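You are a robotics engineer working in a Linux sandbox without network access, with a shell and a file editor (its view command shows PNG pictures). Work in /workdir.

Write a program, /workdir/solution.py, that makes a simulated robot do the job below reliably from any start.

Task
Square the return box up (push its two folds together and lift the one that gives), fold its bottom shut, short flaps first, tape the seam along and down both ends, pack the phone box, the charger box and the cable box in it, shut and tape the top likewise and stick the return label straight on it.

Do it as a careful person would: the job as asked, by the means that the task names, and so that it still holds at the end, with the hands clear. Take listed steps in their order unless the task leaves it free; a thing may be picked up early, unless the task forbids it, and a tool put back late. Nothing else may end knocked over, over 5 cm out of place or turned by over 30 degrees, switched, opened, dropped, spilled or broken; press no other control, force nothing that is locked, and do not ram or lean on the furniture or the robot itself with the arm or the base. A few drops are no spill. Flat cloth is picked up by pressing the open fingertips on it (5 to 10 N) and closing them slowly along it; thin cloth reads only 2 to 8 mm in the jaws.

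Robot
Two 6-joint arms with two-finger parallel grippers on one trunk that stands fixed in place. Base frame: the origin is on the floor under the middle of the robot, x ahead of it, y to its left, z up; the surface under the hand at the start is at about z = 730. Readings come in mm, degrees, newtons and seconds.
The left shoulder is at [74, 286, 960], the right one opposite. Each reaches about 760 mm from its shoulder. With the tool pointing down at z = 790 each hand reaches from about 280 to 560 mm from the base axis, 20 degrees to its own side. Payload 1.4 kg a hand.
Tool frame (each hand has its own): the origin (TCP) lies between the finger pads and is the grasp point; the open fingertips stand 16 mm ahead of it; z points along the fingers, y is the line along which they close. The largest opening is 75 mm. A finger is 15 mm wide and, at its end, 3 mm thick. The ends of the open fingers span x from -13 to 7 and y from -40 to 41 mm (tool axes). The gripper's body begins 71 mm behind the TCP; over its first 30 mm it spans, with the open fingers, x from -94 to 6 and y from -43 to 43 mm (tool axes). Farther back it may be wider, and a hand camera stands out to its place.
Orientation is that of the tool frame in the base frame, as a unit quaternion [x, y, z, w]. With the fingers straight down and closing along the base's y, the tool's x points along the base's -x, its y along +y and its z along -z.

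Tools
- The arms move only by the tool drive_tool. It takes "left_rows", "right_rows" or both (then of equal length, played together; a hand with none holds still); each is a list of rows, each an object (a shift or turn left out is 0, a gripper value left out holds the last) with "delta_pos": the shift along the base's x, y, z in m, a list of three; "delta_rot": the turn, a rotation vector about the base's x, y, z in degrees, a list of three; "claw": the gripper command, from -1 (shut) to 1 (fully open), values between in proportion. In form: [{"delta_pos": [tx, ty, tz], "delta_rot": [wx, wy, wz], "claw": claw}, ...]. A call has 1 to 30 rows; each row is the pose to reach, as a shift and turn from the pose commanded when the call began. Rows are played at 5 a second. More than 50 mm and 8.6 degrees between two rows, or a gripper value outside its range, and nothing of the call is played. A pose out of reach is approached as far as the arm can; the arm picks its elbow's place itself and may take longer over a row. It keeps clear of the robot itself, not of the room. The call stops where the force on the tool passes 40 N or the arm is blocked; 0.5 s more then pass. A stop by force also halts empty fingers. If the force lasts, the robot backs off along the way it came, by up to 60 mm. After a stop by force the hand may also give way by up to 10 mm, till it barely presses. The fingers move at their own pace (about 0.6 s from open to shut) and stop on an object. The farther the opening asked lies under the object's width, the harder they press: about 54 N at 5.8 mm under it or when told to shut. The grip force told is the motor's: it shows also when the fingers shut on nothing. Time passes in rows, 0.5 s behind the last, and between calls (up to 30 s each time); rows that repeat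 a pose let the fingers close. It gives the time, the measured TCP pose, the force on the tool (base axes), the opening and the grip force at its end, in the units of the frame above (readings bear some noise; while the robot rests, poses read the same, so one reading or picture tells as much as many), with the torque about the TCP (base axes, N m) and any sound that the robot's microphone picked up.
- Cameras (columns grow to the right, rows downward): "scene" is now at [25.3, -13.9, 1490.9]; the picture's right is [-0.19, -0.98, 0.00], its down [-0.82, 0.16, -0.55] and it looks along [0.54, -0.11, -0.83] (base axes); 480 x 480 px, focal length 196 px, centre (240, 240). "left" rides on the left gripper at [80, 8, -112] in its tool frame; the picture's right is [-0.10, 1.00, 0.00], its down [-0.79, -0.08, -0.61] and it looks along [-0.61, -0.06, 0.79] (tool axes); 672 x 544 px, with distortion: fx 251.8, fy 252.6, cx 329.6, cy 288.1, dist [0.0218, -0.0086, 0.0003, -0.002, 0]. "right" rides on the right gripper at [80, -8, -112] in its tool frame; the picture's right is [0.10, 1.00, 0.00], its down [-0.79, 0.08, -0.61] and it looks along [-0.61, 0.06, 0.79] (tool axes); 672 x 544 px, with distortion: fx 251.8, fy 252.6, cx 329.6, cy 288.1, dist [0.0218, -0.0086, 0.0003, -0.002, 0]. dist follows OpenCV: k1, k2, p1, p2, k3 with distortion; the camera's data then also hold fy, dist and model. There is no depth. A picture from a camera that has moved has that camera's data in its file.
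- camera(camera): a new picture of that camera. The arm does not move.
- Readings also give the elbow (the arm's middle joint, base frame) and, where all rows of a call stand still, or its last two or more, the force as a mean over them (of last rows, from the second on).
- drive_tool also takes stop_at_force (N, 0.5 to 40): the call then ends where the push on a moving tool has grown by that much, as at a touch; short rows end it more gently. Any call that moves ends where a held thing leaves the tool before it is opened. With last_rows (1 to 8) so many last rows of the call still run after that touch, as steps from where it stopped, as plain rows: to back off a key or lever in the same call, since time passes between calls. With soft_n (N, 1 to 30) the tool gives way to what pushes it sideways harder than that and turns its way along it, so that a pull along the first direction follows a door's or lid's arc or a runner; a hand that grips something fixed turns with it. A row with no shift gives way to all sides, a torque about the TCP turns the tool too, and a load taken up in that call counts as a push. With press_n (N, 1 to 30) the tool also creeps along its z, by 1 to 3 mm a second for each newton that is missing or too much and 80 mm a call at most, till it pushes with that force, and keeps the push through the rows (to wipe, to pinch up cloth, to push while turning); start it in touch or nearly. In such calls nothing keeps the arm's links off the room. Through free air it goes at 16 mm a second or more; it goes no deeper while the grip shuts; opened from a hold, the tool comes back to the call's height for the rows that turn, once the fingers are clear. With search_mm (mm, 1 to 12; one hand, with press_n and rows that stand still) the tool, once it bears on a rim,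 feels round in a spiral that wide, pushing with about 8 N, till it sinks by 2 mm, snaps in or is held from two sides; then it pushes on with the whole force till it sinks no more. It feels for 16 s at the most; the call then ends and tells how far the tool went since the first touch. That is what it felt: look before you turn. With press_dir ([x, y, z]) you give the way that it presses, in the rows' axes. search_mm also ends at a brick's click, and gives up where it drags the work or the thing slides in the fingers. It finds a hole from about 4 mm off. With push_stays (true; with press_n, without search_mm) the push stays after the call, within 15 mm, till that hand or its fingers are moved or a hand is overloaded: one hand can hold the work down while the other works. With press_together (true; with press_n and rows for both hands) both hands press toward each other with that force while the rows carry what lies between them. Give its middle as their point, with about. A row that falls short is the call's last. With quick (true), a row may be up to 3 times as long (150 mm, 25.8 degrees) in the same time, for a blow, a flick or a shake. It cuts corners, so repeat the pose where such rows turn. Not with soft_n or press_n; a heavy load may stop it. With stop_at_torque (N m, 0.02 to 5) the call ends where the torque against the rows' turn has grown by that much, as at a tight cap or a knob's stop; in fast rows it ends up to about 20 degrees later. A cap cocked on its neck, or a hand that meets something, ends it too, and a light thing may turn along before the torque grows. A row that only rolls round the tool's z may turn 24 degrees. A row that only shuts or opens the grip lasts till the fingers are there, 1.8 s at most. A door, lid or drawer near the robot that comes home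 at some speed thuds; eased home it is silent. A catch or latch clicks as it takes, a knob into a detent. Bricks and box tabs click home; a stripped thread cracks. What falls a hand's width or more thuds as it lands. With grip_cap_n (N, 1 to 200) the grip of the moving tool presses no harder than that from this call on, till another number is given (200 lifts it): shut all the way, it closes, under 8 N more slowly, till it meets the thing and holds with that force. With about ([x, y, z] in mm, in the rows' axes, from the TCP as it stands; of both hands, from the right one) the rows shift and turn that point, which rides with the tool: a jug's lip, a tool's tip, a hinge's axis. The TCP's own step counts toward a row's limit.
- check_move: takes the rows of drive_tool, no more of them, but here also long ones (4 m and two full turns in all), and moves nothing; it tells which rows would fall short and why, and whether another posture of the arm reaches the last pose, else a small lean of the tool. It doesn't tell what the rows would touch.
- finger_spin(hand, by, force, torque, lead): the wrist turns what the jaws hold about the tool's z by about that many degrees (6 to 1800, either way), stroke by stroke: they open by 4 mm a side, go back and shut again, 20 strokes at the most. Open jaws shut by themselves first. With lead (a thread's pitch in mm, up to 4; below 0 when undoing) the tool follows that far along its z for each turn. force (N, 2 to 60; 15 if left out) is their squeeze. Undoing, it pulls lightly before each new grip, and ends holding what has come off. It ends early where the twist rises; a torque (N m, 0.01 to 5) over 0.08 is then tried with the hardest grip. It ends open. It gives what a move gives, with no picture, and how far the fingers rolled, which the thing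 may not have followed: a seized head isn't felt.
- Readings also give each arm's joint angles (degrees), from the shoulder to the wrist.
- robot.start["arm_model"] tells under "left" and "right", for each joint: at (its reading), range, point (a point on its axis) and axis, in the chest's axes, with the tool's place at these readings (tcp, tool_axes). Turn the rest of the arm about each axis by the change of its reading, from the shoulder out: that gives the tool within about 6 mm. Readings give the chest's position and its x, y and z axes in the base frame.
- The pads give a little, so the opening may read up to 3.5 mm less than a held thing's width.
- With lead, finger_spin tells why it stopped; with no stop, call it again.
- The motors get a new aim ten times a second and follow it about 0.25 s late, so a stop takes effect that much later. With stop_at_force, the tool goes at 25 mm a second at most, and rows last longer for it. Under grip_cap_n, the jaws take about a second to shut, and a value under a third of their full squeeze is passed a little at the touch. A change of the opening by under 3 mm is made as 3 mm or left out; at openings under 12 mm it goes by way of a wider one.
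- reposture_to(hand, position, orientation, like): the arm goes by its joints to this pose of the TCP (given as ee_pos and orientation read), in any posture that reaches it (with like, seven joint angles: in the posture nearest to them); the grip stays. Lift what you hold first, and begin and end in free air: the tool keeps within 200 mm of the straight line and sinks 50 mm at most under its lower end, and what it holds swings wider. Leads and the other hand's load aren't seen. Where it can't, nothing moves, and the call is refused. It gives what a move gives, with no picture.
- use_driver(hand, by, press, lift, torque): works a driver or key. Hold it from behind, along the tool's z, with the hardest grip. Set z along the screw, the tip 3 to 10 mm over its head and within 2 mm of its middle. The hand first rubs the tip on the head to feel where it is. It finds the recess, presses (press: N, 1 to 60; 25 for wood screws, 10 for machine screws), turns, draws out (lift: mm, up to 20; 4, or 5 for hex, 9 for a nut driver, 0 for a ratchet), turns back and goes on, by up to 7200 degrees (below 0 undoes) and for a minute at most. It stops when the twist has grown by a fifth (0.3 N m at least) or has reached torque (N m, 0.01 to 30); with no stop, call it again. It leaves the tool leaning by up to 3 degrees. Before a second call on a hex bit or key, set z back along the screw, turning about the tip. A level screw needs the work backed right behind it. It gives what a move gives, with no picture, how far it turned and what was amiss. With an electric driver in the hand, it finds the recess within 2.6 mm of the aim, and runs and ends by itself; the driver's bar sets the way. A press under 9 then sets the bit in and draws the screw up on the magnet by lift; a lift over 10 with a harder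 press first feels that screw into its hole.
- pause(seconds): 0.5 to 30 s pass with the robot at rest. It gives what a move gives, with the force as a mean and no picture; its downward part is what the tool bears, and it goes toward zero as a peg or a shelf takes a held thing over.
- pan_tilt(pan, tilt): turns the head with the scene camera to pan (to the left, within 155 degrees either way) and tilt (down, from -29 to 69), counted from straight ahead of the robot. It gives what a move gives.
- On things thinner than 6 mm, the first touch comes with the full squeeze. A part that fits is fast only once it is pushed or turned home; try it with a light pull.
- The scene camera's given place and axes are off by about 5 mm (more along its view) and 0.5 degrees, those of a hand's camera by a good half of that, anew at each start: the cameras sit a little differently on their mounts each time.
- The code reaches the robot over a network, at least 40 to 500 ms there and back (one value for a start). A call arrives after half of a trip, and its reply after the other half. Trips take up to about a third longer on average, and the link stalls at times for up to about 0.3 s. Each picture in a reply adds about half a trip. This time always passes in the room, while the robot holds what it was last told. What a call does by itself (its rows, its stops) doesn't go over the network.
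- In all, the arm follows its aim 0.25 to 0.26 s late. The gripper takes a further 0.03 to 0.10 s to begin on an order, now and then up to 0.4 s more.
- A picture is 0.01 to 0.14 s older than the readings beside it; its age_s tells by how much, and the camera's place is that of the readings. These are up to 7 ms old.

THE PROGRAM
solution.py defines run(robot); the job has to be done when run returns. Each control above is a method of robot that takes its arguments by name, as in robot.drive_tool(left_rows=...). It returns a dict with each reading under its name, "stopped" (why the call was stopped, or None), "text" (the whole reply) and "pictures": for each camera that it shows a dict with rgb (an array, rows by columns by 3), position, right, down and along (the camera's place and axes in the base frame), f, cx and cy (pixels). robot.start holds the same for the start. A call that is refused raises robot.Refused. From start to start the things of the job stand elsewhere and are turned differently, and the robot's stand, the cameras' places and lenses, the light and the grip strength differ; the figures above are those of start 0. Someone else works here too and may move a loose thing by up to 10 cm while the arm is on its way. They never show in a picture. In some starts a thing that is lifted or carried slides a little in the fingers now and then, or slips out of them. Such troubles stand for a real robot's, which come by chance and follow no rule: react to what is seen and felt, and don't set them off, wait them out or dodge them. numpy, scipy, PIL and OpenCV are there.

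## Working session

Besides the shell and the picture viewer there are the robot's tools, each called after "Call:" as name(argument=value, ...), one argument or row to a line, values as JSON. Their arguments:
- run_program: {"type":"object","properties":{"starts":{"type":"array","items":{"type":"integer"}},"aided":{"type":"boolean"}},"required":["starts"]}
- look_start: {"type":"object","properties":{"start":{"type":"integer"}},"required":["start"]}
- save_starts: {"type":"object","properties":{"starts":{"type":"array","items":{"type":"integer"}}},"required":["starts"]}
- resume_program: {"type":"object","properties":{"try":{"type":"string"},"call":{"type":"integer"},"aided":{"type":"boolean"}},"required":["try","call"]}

Start 0 reads:
time: 0.0
left_ee_pos: [270.4, 37.3, 946.1]
left_orientation: [0.002, 1.0, -0.003, 0.001]
left_contact_force: [-0.2, 0.4, 0.6]
left_torque: [0.01, 0.01, -0.02]
left_gripper_width: 75.0
left_gripper_force: 0.1
left_joint angles: [45.8, 20.6, 0.0, 87.8, 71.2, 89.8, 45.6]
left_elbow: [139.1, 218.9, 1206.9]
right_ee_pos: [308.6, -246.8, 945.4]
right_orientation: [0.0, 1.0, -0.001, 0.001]
right_contact_force: [-0.8, 0.2, 0.3]
right_torque: [0.02, 0.05, 0.03]
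right_gripper_width: 75.0
right_gripper_force: 0.1
right_joint angles: [10.4, 6.0, 0.0, 106.2, 67.7, 90.2, 10.4]
right_elbow: [107.1, -291.0, 1222.8]
chest position: [-0.0, 0.1, 960.0]
chest axes: [[1.0, -0.0004, 0.0], [0.0004, 1.0, 0.0], [0.0, 0.0, 1.0]]
head pan, tilt: [-11.0, 56.4]
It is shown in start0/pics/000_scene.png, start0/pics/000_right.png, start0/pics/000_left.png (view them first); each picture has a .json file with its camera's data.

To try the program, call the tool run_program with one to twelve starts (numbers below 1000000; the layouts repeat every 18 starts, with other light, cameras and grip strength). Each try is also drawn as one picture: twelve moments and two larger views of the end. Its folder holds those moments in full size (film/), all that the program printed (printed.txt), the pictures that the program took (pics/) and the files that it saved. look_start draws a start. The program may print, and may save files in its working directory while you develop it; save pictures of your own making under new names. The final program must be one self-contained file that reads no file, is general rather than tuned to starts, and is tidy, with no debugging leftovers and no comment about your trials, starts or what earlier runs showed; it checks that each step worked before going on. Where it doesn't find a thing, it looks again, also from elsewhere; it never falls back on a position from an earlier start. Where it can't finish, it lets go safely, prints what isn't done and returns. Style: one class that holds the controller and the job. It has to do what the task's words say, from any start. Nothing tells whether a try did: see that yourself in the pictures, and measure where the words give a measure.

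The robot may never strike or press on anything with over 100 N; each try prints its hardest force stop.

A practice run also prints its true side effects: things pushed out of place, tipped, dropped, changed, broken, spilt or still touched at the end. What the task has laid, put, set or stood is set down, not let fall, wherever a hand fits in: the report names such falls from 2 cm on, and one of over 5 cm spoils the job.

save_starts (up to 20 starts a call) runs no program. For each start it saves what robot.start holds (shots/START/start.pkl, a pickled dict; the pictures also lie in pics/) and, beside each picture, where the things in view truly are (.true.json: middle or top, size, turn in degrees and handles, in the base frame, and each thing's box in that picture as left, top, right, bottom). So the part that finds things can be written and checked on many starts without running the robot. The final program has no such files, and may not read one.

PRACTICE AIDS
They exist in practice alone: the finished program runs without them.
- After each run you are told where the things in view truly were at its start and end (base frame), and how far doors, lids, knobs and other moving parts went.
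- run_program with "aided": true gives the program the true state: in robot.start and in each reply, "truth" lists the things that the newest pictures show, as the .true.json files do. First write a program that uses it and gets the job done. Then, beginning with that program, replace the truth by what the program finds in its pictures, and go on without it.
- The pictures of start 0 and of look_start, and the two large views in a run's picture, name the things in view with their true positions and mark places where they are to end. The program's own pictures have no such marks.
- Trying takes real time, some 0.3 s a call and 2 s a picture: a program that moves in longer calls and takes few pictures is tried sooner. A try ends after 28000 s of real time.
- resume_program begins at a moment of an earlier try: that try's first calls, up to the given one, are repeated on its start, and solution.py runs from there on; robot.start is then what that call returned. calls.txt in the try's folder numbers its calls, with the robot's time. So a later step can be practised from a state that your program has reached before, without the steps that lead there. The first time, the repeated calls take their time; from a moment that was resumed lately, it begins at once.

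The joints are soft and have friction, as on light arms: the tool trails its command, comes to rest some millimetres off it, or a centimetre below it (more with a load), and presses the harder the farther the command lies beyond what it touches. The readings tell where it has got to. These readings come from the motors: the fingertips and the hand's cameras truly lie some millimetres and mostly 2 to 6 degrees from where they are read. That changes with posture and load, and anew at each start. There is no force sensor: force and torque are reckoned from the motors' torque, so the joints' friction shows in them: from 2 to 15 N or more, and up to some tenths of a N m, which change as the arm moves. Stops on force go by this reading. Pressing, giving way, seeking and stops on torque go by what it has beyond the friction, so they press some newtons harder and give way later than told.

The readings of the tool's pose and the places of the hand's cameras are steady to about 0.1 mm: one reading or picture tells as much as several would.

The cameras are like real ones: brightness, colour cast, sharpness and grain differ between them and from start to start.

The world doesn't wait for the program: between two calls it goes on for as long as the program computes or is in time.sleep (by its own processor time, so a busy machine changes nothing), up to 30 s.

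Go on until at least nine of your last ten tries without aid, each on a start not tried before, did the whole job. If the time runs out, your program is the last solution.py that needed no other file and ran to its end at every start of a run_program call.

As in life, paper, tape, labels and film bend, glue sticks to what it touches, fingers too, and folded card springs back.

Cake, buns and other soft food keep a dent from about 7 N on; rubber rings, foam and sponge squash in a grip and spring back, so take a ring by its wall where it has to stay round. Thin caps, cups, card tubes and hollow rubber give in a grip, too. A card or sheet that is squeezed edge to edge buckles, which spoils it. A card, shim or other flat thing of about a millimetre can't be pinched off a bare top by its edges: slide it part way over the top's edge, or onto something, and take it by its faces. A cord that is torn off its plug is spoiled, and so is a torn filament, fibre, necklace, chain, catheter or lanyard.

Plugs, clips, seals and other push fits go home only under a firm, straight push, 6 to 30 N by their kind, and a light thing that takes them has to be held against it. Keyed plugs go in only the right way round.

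```bash
cd /workdir; ls -laR . | head -50; nproc; free -g; python3 -c "import numpy, scipy, cv2, PIL; print(numpy.__version__, scipy.__version__, cv2.__version__, PIL.__version__)"; python3 --version
```

```text
.:
total 16
drwxr-xr-x  4 agent agent 4096 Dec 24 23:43 .
drwxr-xr-x 22 root  root  4096 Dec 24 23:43 ..
drwxr-xr-x  2 agent agent 4096 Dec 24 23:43 pics
drwxr-xr-x  3 agent agent 4096 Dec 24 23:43 start0

./pics:
total 8
drwxr-xr-x 2 agent agent 4096 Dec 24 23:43 .
drwxr-xr-x 4 agent agent 4096 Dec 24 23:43 ..

./start0:
total 12
drwxr-xr-x 3 agent agent 4096 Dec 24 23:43 .
drwxr-xr-x 4 agent agent 4096 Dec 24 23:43 ..
drwxr-xr-x 2 agent agent 4096 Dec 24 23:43 pics

./start0/pics:
total 1136
drwxr-xr-x 2 agent agent   4096 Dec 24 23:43 .
drwxr-xr-x 3 agent agent   4096 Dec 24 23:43 ..
-rw-r--r-- 1 agent agent    275 Jan  1  1970 000_left.json
-rw-r--r-- 1 agent agent 423437 Jan  1  1970 000_left.png
-rw-r--r-- 1 agent agent    274 Jan  1  1970 000_right.json
-rw-r--r-- 1 agent agent 422218 Jan  1  1970 000_right.png
-rw-r--r-- 1 agent agent    196 Jan  1  1970 000_scene.json
-rw-r--r-- 1 agent agent 288157 Jan  1  1970 000_scene.png
2
               total        used        free      shared  buff/cache   available
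Mem:               3           0           3           0           0           3
Swap:              0           0           0
2.3.5 1.16.1 4.12.0 12.3.0
Python 3.13.15
```

View /workdir/start0/pics/000_scene.png

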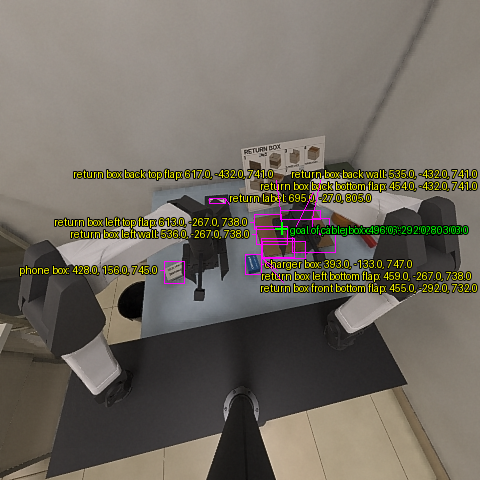

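View /workdir/start0/pics/000_right.png

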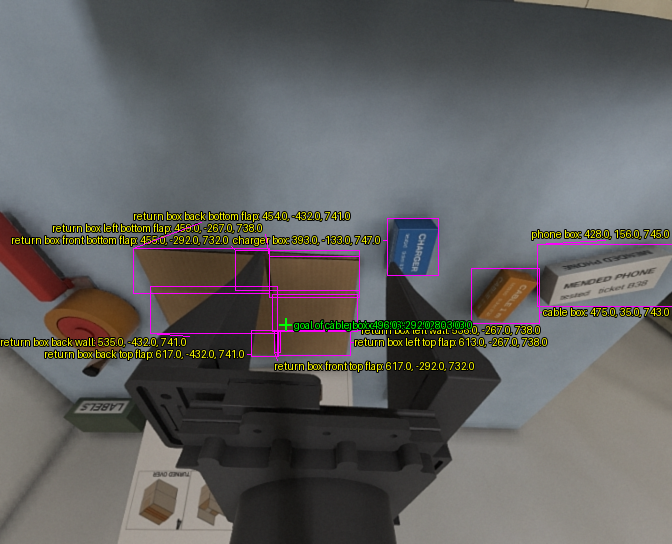

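View /workdir/start0/pics/000_left.png

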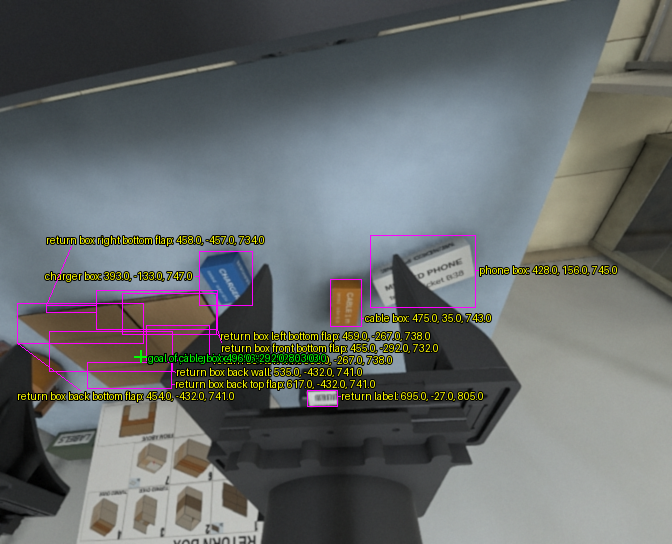

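Call:
save_starts(
  starts=[0,1,2,3,4,5,6,7,8,9,10,11,12,13,14,15,16,17],
)

```text
shots/0: start.pkl, pics/000_scene.true.json, pics/000_right.true.json, pics/000_left.true.json
shots/1: start.pkl, pics/000_scene.true.json, pics/000_right.true.json, pics/000_left.true.json
shots/2: start.pkl, pics/000_scene.true.json, pics/000_right.true.json, pics/000_left.true.json
shots/3: start.pkl, pics/000_scene.true.json, pics/000_right.true.json, pics/000_left.true.json
shots/4: start.pkl, pics/000_scene.true.json, pics/000_right.true.json, pics/000_left.true.json
shots/5: start.pkl, pics/000_scene.true.json, pics/000_right.true.json, pics/000_left.true.json
shots/6: start.pkl, pics/000_scene.true.json, pics/000_right.true.json, pics/000_left.true.json
shots/7: start.pkl, pics/000_scene.true.json, pics/000_right.true.json, pics/000_left.true.json
shots/8: start.pkl, pics/000_scene.true.json, pics/000_right.true.json, pics/000_left.true.json
shots/9: start.pkl, pics/000_scene.true.json, pics/000_right.true.json, pics/000_left.true.json
shots/10: start.pkl, pics/000_scene.true.json, pics/000_right.true.json, pics/000_left.true.json
shots/11: start.pkl, pics/000_scene.true.json, pics/000_right.true.json, pics/000_left.true.json
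shots/12: start.pkl, pics/000_scene.true.json, pics/000_right.true.json, pics/000_left.true.json
shots/13: start.pkl, pics/000_scene.true.json, pics/000_right.true.json, pics/000_left.true.json
shots/14: start.pkl, pics/000_scene.true.json, pics/000_right.true.json, pics/000_left.true.json
shots/15: start.pkl, pics/000_scene.true.json, pics/000_right.true.json, pics/000_left.true.json
shots/16: start.pkl, pics/000_scene.true.json, pics/000_right.true.json, pics/000_left.true.json
shots/17: start.pkl, pics/000_scene.true.json, pics/000_right.true.json, pics/000_left.true.json
```

```bash
cd /workdir; cat start0/pics/*.json; ls -R shots | head -30
```

```text
{"position": [189.6, 46.0, 1057.3], "right": [0.1001, 0.9949, -0.0056], "down": [0.7859, -0.0756, 0.6138], "along": [0.6102, -0.0658, -0.7895], "f": 251.8, "cx": 329.6, "cy": 288.1, "fy": 252.6, "dist": [0.0218, -0.0086, 0.0003, -0.002, 0], "model": "radial", "age_s": 0.042}{"position": [227.0, -254.4, 1056.5], "right": [-0.0994, 0.995, -0.002], "down": [0.7849, 0.0796, 0.6144], "along": [0.6116, 0.0595, -0.7889], "f": 251.8, "cx": 329.6, "cy": 288.1, "fy": 252.6, "dist": [0.0218, -0.0086, 0.0003, -0.002, 0], "model": "radial", "age_s": 0.028}{"position": [25.3, -13.9, 1490.9], "right": [-0.1911, -0.9816, 0.0], "down": [-0.8172, 0.1591, -0.5539], "along": [0.5437, -0.1058, -0.8326], "f": 196.1, "cx": 240.0, "cy": 240.0, "age_s": 0.028}shots:
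0
1
10
11
12
13
14
15
16
17
2
3
4
5
6
7
8
9

shots/0:
pics
start.pkl

shots/0/pics:
000_left.json
000_left.png
000_left.true.json
000_right.json
000_right.png
```

```bash
cd /workdir; python3 -c "
import json,pickle
for c in ['scene','right','left']:
    d=json.load(open(f'shots/0/pics/000_{c}.true.json'))
    print(c, type(d))
    for t in (d if isinstance(d,list) else d.items()): print('  ',t)
s=pickle.load(open('shots/0/start.pkl','rb'))
for k,v in s.items():
    if k=='pictures': print(k,{a:{x:(y if x!='rgb' else y.shape) for x,y in b.items()} for a,b in v.items()})
    else: print(k,v)
"
```

```text
scene <class 'dict'>
   ('time_s', 0.0)
   ('things', [{'name': 'phone box', 'centre': [428.0, 156.0, 745.0], 'size': [138.0, 58.0, 30.0], 'yaw': 108.0, 'tilt': 0, 'foot_top_z': [730.0, 760.0], 'box': [164, 261, 184, 283]}, {'name': 'return box inside', 'top': [496.0, -292.0, 803.0], 'size': [178.0, 128.0], 'yaw': -90.0}, {'name': 'charger box', 'centre': [393.0, -133.0, 747.0], 'size': [70.0, 50.0, 34.0], 'yaw': 3.0, 'tilt': 0, 'foot_top_z': [730.0, 764.0], 'box': [245, 254, 261, 274]}, {'name': 'cable box', 'centre': [475.0, 35.0, 743.0], 'size': [85.0, 46.0, 26.0], 'yaw': -9.0, 'tilt': 0, 'foot_top_z': [730.0, 756.0]}, {'name': 'return label', 'centre': [695.0, -27.0, 805.0], 'size': [76.0, 114.0, 0.0], 'yaw': -95.0, 'tilt': 0, 'foot_top_z': [804.0, 806.0], 'box': [209, 198, 225, 203]}, {'name': 'return box left bottom flap', 'centre': [459.0, -267.0, 738.0], 'handles': [[431.0, -289.0, 739.0]], 'moves': 'turns', 'axis': [0.0, -1.0, 0.03], 'pivot': [494.0, -267.0, 738.0], 'now': 0.0, 'shut_open': [90.0, 0.0], 'box': [261, 238, 294, 257]}, {'name': 'return box front bottom flap', 'centre': [455.0, -292.0, 732.0], 'handles': [[427.0, -261.0, 732.0]], 'moves': 'turns',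 'axis': [0.0, 1.0, 0.0], 'pivot': [490.0, -292.0, 732.0], 'now': 0.0, 'shut_open': [90.0, 0.0], 'box': [262, 241, 305, 258]}, {'name': 'return box left wall', 'centre': [536.0, -267.0, 738.0], 'moves': 'turns', 'axis': [-1.0, 0.0, 0.0], 'pivot': [536.0, -337.0, 739.0], 'now': 2.0, 'shut_open': [90.0, 0.0], 'box': [256, 226, 287, 244]}, {'name': 'return box back bottom flap', 'centre': [454.0, -432.0, 741.0], 'handles': [[427.0, -462.0, 741.0]], 'moves': 'turns', 'axis': [0.0, -1.0, 0.0], 'pivot': [490.0, -432.0, 741.0], 'now': 0.0, 'shut_open': [90.0, 0.0], 'box': [292, 233, 335, 252]}, {'name': 'return box right bottom flap', 'centre': [458.0, -457.0, 734.0], 'handles': [[431.0, -434.0, 733.0]], 'moves': 'turns', 'axis': [0.0, 1.0, -0.03], 'pivot': [493.0, -457.0, 734.0], 'now': -0.0, 'shut_open': [90.0, 0.0]}, {'name': 'return box back wall', 'centre': [535.0, -432.0, 741.0], 'moves': 'turns', 'axis': [-1.0, 0.0, 0.0], 'pivot': [535.0, -527.0, 739.0], 'now': 178.0, 'shut_open': [90.0, 0.0], 'box': [312, 218, 329, 234]}, {'name': 'return box left top flap', 'centre': [613.0, -267.0, 738.0], 'handles': [[641.0, -267.0, 738.0]], 'moves': 'turns', 'axis': [0.0, 1.0, -0.03], 'pivot': [578.0, -267.0, 738.0], 'now': 0.0, 'shut_open': [90.0, 0.0], 'box': [254, 214, 281, 229]}, {'name': 'return box front top flap', 'centre': [617.0, -292.0, 732.0], 'handles': [[644.0, -293.0, 732.0]], 'moves': 'turns', 'axis': [0.0, -1.0, 0.0], 'pivot': [582.0, -292.0, 732.0], 'now': 0.0, 'shut_open': [90.0, 0.0]}, {'name': 'return box back top flap', 'centre': [617.0, -432.0, 741.0], 'handles': [[644.0, -432.0, 741.0]], 'moves': 'turns', 'axis': [0.0, 1.0, 0.0], 'pivot': [581.0, -432.0, 741.0], 'now': 0.0, 'shut_open': [90.0, 0.0], 'box': [280, 210, 320, 219]}])
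right <class 'dict'>
   ('time_s', 0.0)
   ('things', [{'name': 'phone box', 'centre': [428.0, 156.0, 745.0], 'size': [138.0, 58.0, 30.0], 'yaw': 108.0, 'tilt': 0, 'foot_top_z': [730.0, 760.0], 'box': [537, 244, 673, 306]}, {'name': 'return box inside', 'top': [496.0, -292.0, 803.0], 'size': [178.0, 128.0], 'yaw': -90.0}, {'name': 'charger box', 'centre': [393.0, -133.0, 747.0], 'size': [70.0, 50.0, 34.0], 'yaw': 3.0, 'tilt': 0, 'foot_top_z': [730.0, 764.0], 'box': [387, 218, 438, 275]}, {'name': 'cable box', 'centre': [475.0, 35.0, 743.0], 'size': [85.0, 46.0, 26.0], 'yaw': -9.0, 'tilt': 0, 'foot_top_z': [730.0, 756.0], 'box': [471, 268, 539, 323]}, {'name': 'return label', 'centre': [695.0, -27.0, 805.0], 'size': [76.0, 114.0, 0.0], 'yaw': -95.0, 'tilt': 0, 'foot_top_z': [804.0, 806.0]}, {'name': 'return box left bottom flap', 'centre': [459.0, -267.0, 738.0], 'handles': [[431.0, -289.0, 739.0]], 'moves': 'turns', 'axis': [0.0, -1.0, 0.03], 'pivot': [494.0, -267.0, 738.0], 'now': 0.0, 'shut_open': [90.0, 0.0], 'box': [269, 256, 359, 297]}, {'name': 'return box front bottom flap', 'centre': [455.0, -292.0, 732.0], 'handles': [[427.0, -261.0, 732.0]], 'moves': 'turns', 'axis': [0.0, 1.0, 0.0], 'pivot': [490.0, -292.0, 732.0], 'now': 0.0, 'shut_open': [90.0, 0.0], 'box': [235, 250, 359, 290]}, {'name': 'return box left wall', 'centre': [536.0, -267.0, 738.0], 'moves': 'turns', 'axis': [-1.0, 0.0, 0.0], 'pivot': [536.0, -337.0, 739.0], 'now': 2.0, 'shut_open': [90.0, 0.0], 'box': [272, 294, 357, 331]}, {'name': 'return box back bottom flap', 'centre': [454.0, -432.0, 741.0], 'handles': [[427.0, -462.0, 741.0]], 'moves': 'turns', 'axis': [0.0, -1.0, 0.0], 'pivot': [490.0, -432.0, 741.0], 'now': 0.0, 'shut_open': [90.0, 0.0], 'box': [133, 248, 269, 293]}, {'name': 'return box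 right bottom flap', 'centre': [458.0, -457.0, 734.0], 'handles': [[431.0, -434.0, 733.0]], 'moves': 'turns', 'axis': [0.0, 1.0, -0.03], 'pivot': [493.0, -457.0, 734.0], 'now': -0.0, 'shut_open': [90.0, 0.0]}, {'name': 'return box back wall', 'centre': [535.0, -432.0, 741.0], 'moves': 'turns', 'axis': [-1.0, 0.0, 0.0], 'pivot': [535.0, -527.0, 739.0], 'now': 178.0, 'shut_open': [90.0, 0.0], 'box': [150, 286, 277, 333]}, {'name': 'return box left top flap', 'centre': [613.0, -267.0, 738.0], 'handles': [[641.0, -267.0, 738.0]], 'moves': 'turns', 'axis': [0.0, 1.0, -0.03], 'pivot': [578.0, -267.0, 738.0], 'now': 0.0, 'shut_open': [90.0, 0.0], 'box': [277, 330, 350, 355]}, {'name': 'return box front top flap', 'centre': [617.0, -292.0, 732.0], 'handles': [[644.0, -293.0, 732.0]], 'moves': 'turns', 'axis': [0.0, -1.0, 0.0], 'pivot': [582.0, -292.0, 732.0], 'now': 0.0, 'shut_open': [90.0, 0.0], 'box': [274, 331, 280, 352]}, {'name': 'return box back top flap', 'centre': [617.0, -432.0, 741.0], 'handles': [[644.0, -432.0, 741.0]], 'moves': 'turns', 'axis': [0.0, 1.0, 0.0], 'pivot': [581.0, -432.0, 741.0], 'now': 0.0, 'shut_open': [90.0, 0.0], 'box': [251, 330, 278, 356]}])
left <class 'dict'>
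   ('time_s', 0.0)
   ('things', [{'name': 'phone box', 'centre': [428.0, 156.0, 745.0], 'size': [138.0, 58.0, 30.0], 'yaw': 108.0, 'tilt': 0, 'foot_top_z': [730.0, 760.0], 'box': [370, 235, 475, 307]}, {'name': 'return box inside', 'top': [496.0, -292.0, 803.0], 'size': [178.0, 128.0], 'yaw': -90.0}, {'name': 'charger box', 'centre': [393.0, -133.0, 747.0], 'size': [70.0, 50.0, 34.0], 'yaw': 3.0, 'tilt': 0, 'foot_top_z': [730.0, 764.0], 'box': [199, 251, 252, 305]}, {'name': 'cable box', 'centre': [475.0, 35.0, 743.0], 'size': [85.0, 46.0, 26.0], 'yaw': -9.0, 'tilt': 0, 'foot_top_z': [730.0, 756.0], 'box': [330, 279, 361, 326]}, {'name': 'return label', 'centre': [695.0, -27.0, 805.0], 'size': [76.0, 114.0, 0.0], 'yaw': -95.0, 'tilt': 0, 'foot_top_z': [804.0, 806.0], 'box': [307, 390, 337, 406]}, {'name': 'return box left bottom flap', 'centre': [459.0, -267.0, 738.0], 'handles': [[431.0, -289.0, 739.0]], 'moves': 'turns', 'axis': [0.0, -1.0, 0.03], 'pivot': [494.0, -267.0, 738.0], 'now': 0.0, 'shut_open': [90.0, 0.0], 'box': [122, 293, 216, 334]}, {'name': 'return box front bottom flap', 'centre': [455.0, -292.0, 732.0], 'handles': [[427.0, -261.0, 732.0]], 'moves': 'turns', 'axis': [0.0, 1.0, 0.0], 'pivot': [490.0, -292.0, 732.0], 'now': 0.0, 'shut_open': [90.0, 0.0], 'box': [96, 290, 217, 329]}, {'name': 'return box left wall', 'centre': [536.0, -267.0, 738.0], 'moves': 'turns', 'axis': [-1.0, 0.0, 0.0], 'pivot': [536.0, -337.0, 739.0], 'now': 2.0, 'shut_open': [90.0, 0.0], 'box': [146, 325, 209, 360]}, {'name': 'return box back bottom flap', 'centre': [454.0, -432.0, 741.0], 'handles': [[427.0, -462.0, 741.0]], 'moves': 'turns', 'axis': [0.0, -1.0, 0.0], 'pivot': [490.0, -432.0, 741.0], 'now': 0.0, 'shut_open': [90.0, 0.0], 'box': [17, 303, 143, 343]}, {'name': 'return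 box right bottom flap', 'centre': [458.0, -457.0, 734.0], 'handles': [[431.0, -434.0, 733.0]], 'moves': 'turns', 'axis': [0.0, 1.0, -0.03], 'pivot': [493.0, -457.0, 734.0], 'now': -0.0, 'shut_open': [90.0, 0.0], 'box': [46, 305, 96, 312]}, {'name': 'return box back wall', 'centre': [535.0, -432.0, 741.0], 'moves': 'turns', 'axis': [-1.0, 0.0, 0.0], 'pivot': [535.0, -527.0, 739.0], 'now': 178.0, 'shut_open': [90.0, 0.0], 'box': [49, 331, 172, 371]}, {'name': 'return box left top flap', 'centre': [613.0, -267.0, 738.0], 'handles': [[641.0, -267.0, 738.0]], 'moves': 'turns', 'axis': [0.0, 1.0, -0.03], 'pivot': [578.0, -267.0, 738.0], 'now': 0.0, 'shut_open': [90.0, 0.0]}, {'name': 'return box front top flap', 'centre': [617.0, -292.0, 732.0], 'handles': [[644.0, -293.0, 732.0]], 'moves': 'turns', 'axis': [0.0, -1.0, 0.0], 'pivot': [582.0, -292.0, 732.0], 'now': 0.0, 'shut_open': [90.0, 0.0]}, {'name': 'return box back top flap', 'centre': [617.0, -432.0, 741.0], 'handles': [[644.0, -432.0, 741.0]], 'moves': 'turns', 'axis': [0.0, 1.0, 0.0], 'pivot': [581.0, -432.0, 741.0], 'now': 0.0, 'shut_open': [90.0, 0.0], 'box': [87, 362, 171, 388]}])
stopped None
text time: 0.0
left_ee_pos: [270.4, 37.3, 946.1]
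left_orientation: [0.002, 1.0, -0.003, 0.001]
left_contact_force: [-0.2, 0.4, 0.6]
left_torque: [0.01, 0.01, -0.02]
left_gripper_width: 75.0
left_gripper_force: 0.1
left_joint angles: [45.8, 20.6, 0.0, 87.8, 71.2, 89.8, 45.6]
left_elbow: [139.1, 218.9, 1206.9]
right_ee_pos: [308.6, -246.8, 945.4]
right_orientation: [0.0, 1.0, -0.001, 0.001]
right_contact_force: [-0.8, 0.2, 0.3]
right_torque: [0.02, 0.05, 0.03]
right_gripper_width: 75.0
right_gripper_force: 0.1
right_joint angles: [10.4, 6.0, 0.0, 106.2, 67.7, 90.2, 10.4]
right_elbow: [107.1, -291.0, 1222.8]
chest position: [-0.0, 0.1, 960.0]
chest axes: [[1.0, -0.0004, 0.0], [0.0004, 1.0, 0.0], [0.0, 0.0, 1.0]]
head pan, tilt: [-11.0, 56.4]
time 0.0
left_ee_pos [270.4, 37.3, 946.1]
left_orientation [0.002, 1.0, -0.003, 0.001]
left_contact_force [-0.2, 0.4, 0.6]
left_torque [0.01, 0.01, -0.02]
left_gripper_width 75.0
left_gripper_force 0.1
left_joint angles [45.8, 20.6, 0.0, 87.8, 71.2, 89.8, 45.6]
left_elbow [139.1, 218.9, 1206.9]
right_ee_pos [308.6, -246.8, 945.4]
right_orientation [0.0, 1.0, -0.001, 0.001]
right_contact_force [-0.8, 0.2, 0.3]
right_torque [0.02, 0.05, 0.03]
right_gripper_width 75.0
right_gripper_force 0.1
right_joint angles [10.4, 6.0, 0.0, 106.2, 67.7, 90.2, 10.4]
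right_elbow [107.1, -291.0, 1222.8]
chest position [-0.0, 0.1, 960.0]
chest axes [[1.0, -0.0004, 0.0], [0.0004, 1.0, 0.0], [0.0, 0.0, 1.0]]
head pan, tilt [-11.0, 56.4]
pictures {'scene': {'position': array([  25.3,  -13.9, 1490.9]), 'right': array([-0.1911, -0.9816,  0.    ]), 'down': array([-0.8172,  0.1591, -0.5539]), 'along': array([ 0.5437, -0.1058, -0.8326]), 'f': 196.1, 'cx': 240.0, 'cy': 240.0, 'age_s': 0.028, 'rgb': (480, 480, 3)}, 'right': {'position': array([ 227. , -254.4, 1056.5]), 'right': array([-0.0994,  0.995 , -0.002 ]), 'down': array([0.7849, 0.0796, 0.6144]), 'along': array([ 0.6116,  0.0595, -0.7889]), 'f': 251.8, 'cx': 329.6, 'cy': 288.1, 'fy': 252.6, 'dist': array([ 0.0218, -0.0086,  0.0003, -0.002 ,  0.    ]), 'model': 'radial', 'age_s': 0.028, 'rgb': (544, 672, 3)}, 'left': {'position': array([ 189.6,   46. , 1057.3]), 'right': array([ 0.1001,  0.9949, -0.0056]), 'down': array([ 0.7859, -0.0756,  0.6138]), 'along': array([ 0.6102, -0.0658, -0.7895]), 'f': 251.8, 'cx': 329.6, 'cy': 288.1, 'fy': 252.6, 'dist': array([ 0.0218, -0.0086,  0.0003, -0.002 ,  0.    ]), 'model': 'radial', 'age_s': 0.042, 'rgb': (544, 672, 3)}}
arm_model {'left': {'at': [45.83, 20.64, 0.0, 87.83, 71.23, 89.78, 45.63], 'range': [[-148.0, 173.0], [-88.0, 118.0], [0.0, 0.0], [2.0, 175.0], [-88.0, 88.0], [2.0, 178.0], [-118.0, 118.0]], 'point': [[60.0, 300.0, -40.9], [73.9, 285.6, 0.0], [73.9, 285.6, 0.0], [138.8, 218.9, 247.1], [313.9, 38.6, 226.3], [341.7, 10.0, 152.6], [314.2, 38.1, 117.0]], 'axis': [[0.0, 0.0, -1.0], [0.7173, 0.6968, 0.0], [0.0, 0.0, 0.0], [0.7173, 0.6968, 0.0], [0.7173, 0.6968, 0.0], [0.6967, -0.7173, 0.0053], [-0.0009, 0.0065, 1.0]], 'slides': [False, False, False, False, False, False, False], 'tcp': [270.4, 37.4, -14.0], 'tool_axes': [[-1.0, 0.0036, -0.001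], [0.0036, 1.0, -0.0065], [0.0009, -0.0065, -1.0]]}, 'right': {'at': [10.41, 5.98, 0.0, 106.16, 67.74, 90.15, 10.36], 'range': [[-148.0, 173.0], [-88.0, 118.0], [0.0, 0.0], [2.0, 175.0], [-88.0, 88.0], [2.0, 178.0], [-118.0, 118.0]], 'point': [[60.0, -300.0, -40.9], [79.7, -296.4, 0.0], [79.7, -296.4, 0.0], [106.7, -291.4, 262.6], [352.1, -246.3, 225.8], [391.2, -239.2, 151.9], [352.4, -246.4, 116.5]], 'axis': [[0.0, 0.0, 1.0], [-0.1806, 0.9836, 0.0], [0.0, 0.0, 0.0], [-0.1806, 0.9836, 0.0], [-0.1806, 0.9836, 0.0], [-0.9836, -0.1806, -0.0021], [0.0026, -0.0023, -1.0]], 'slides': [False, False, False, False, False, False, False], 'tcp': [308.7, -246.7, -14.6], 'tool_axes': [[-1.0, -0.0007, -0.0026], [-0.0007, 1.0, -0.0023], [0.0026, -0.0023, -1.0]]}}
```

```bash
cd /workdir; mkdir -p tmp; python3 -c "
from PIL import Image
im=Image.open('shots/0/pics/000_scene.png').crop((120,110,400,340)).resize((1120,920),Image.LANCZOS); im.save('tmp/a.png')
W=Image.new('RGB',(6*280,3*230))
for i in range(18):
    W.paste(Image.open(f'shots/{i}/pics/000_scene.png').crop((100,110,380,340)),((i%6)*280,(i//6)*230))
W.save('tmp/b.png')
"
```

```text
(no output)
```

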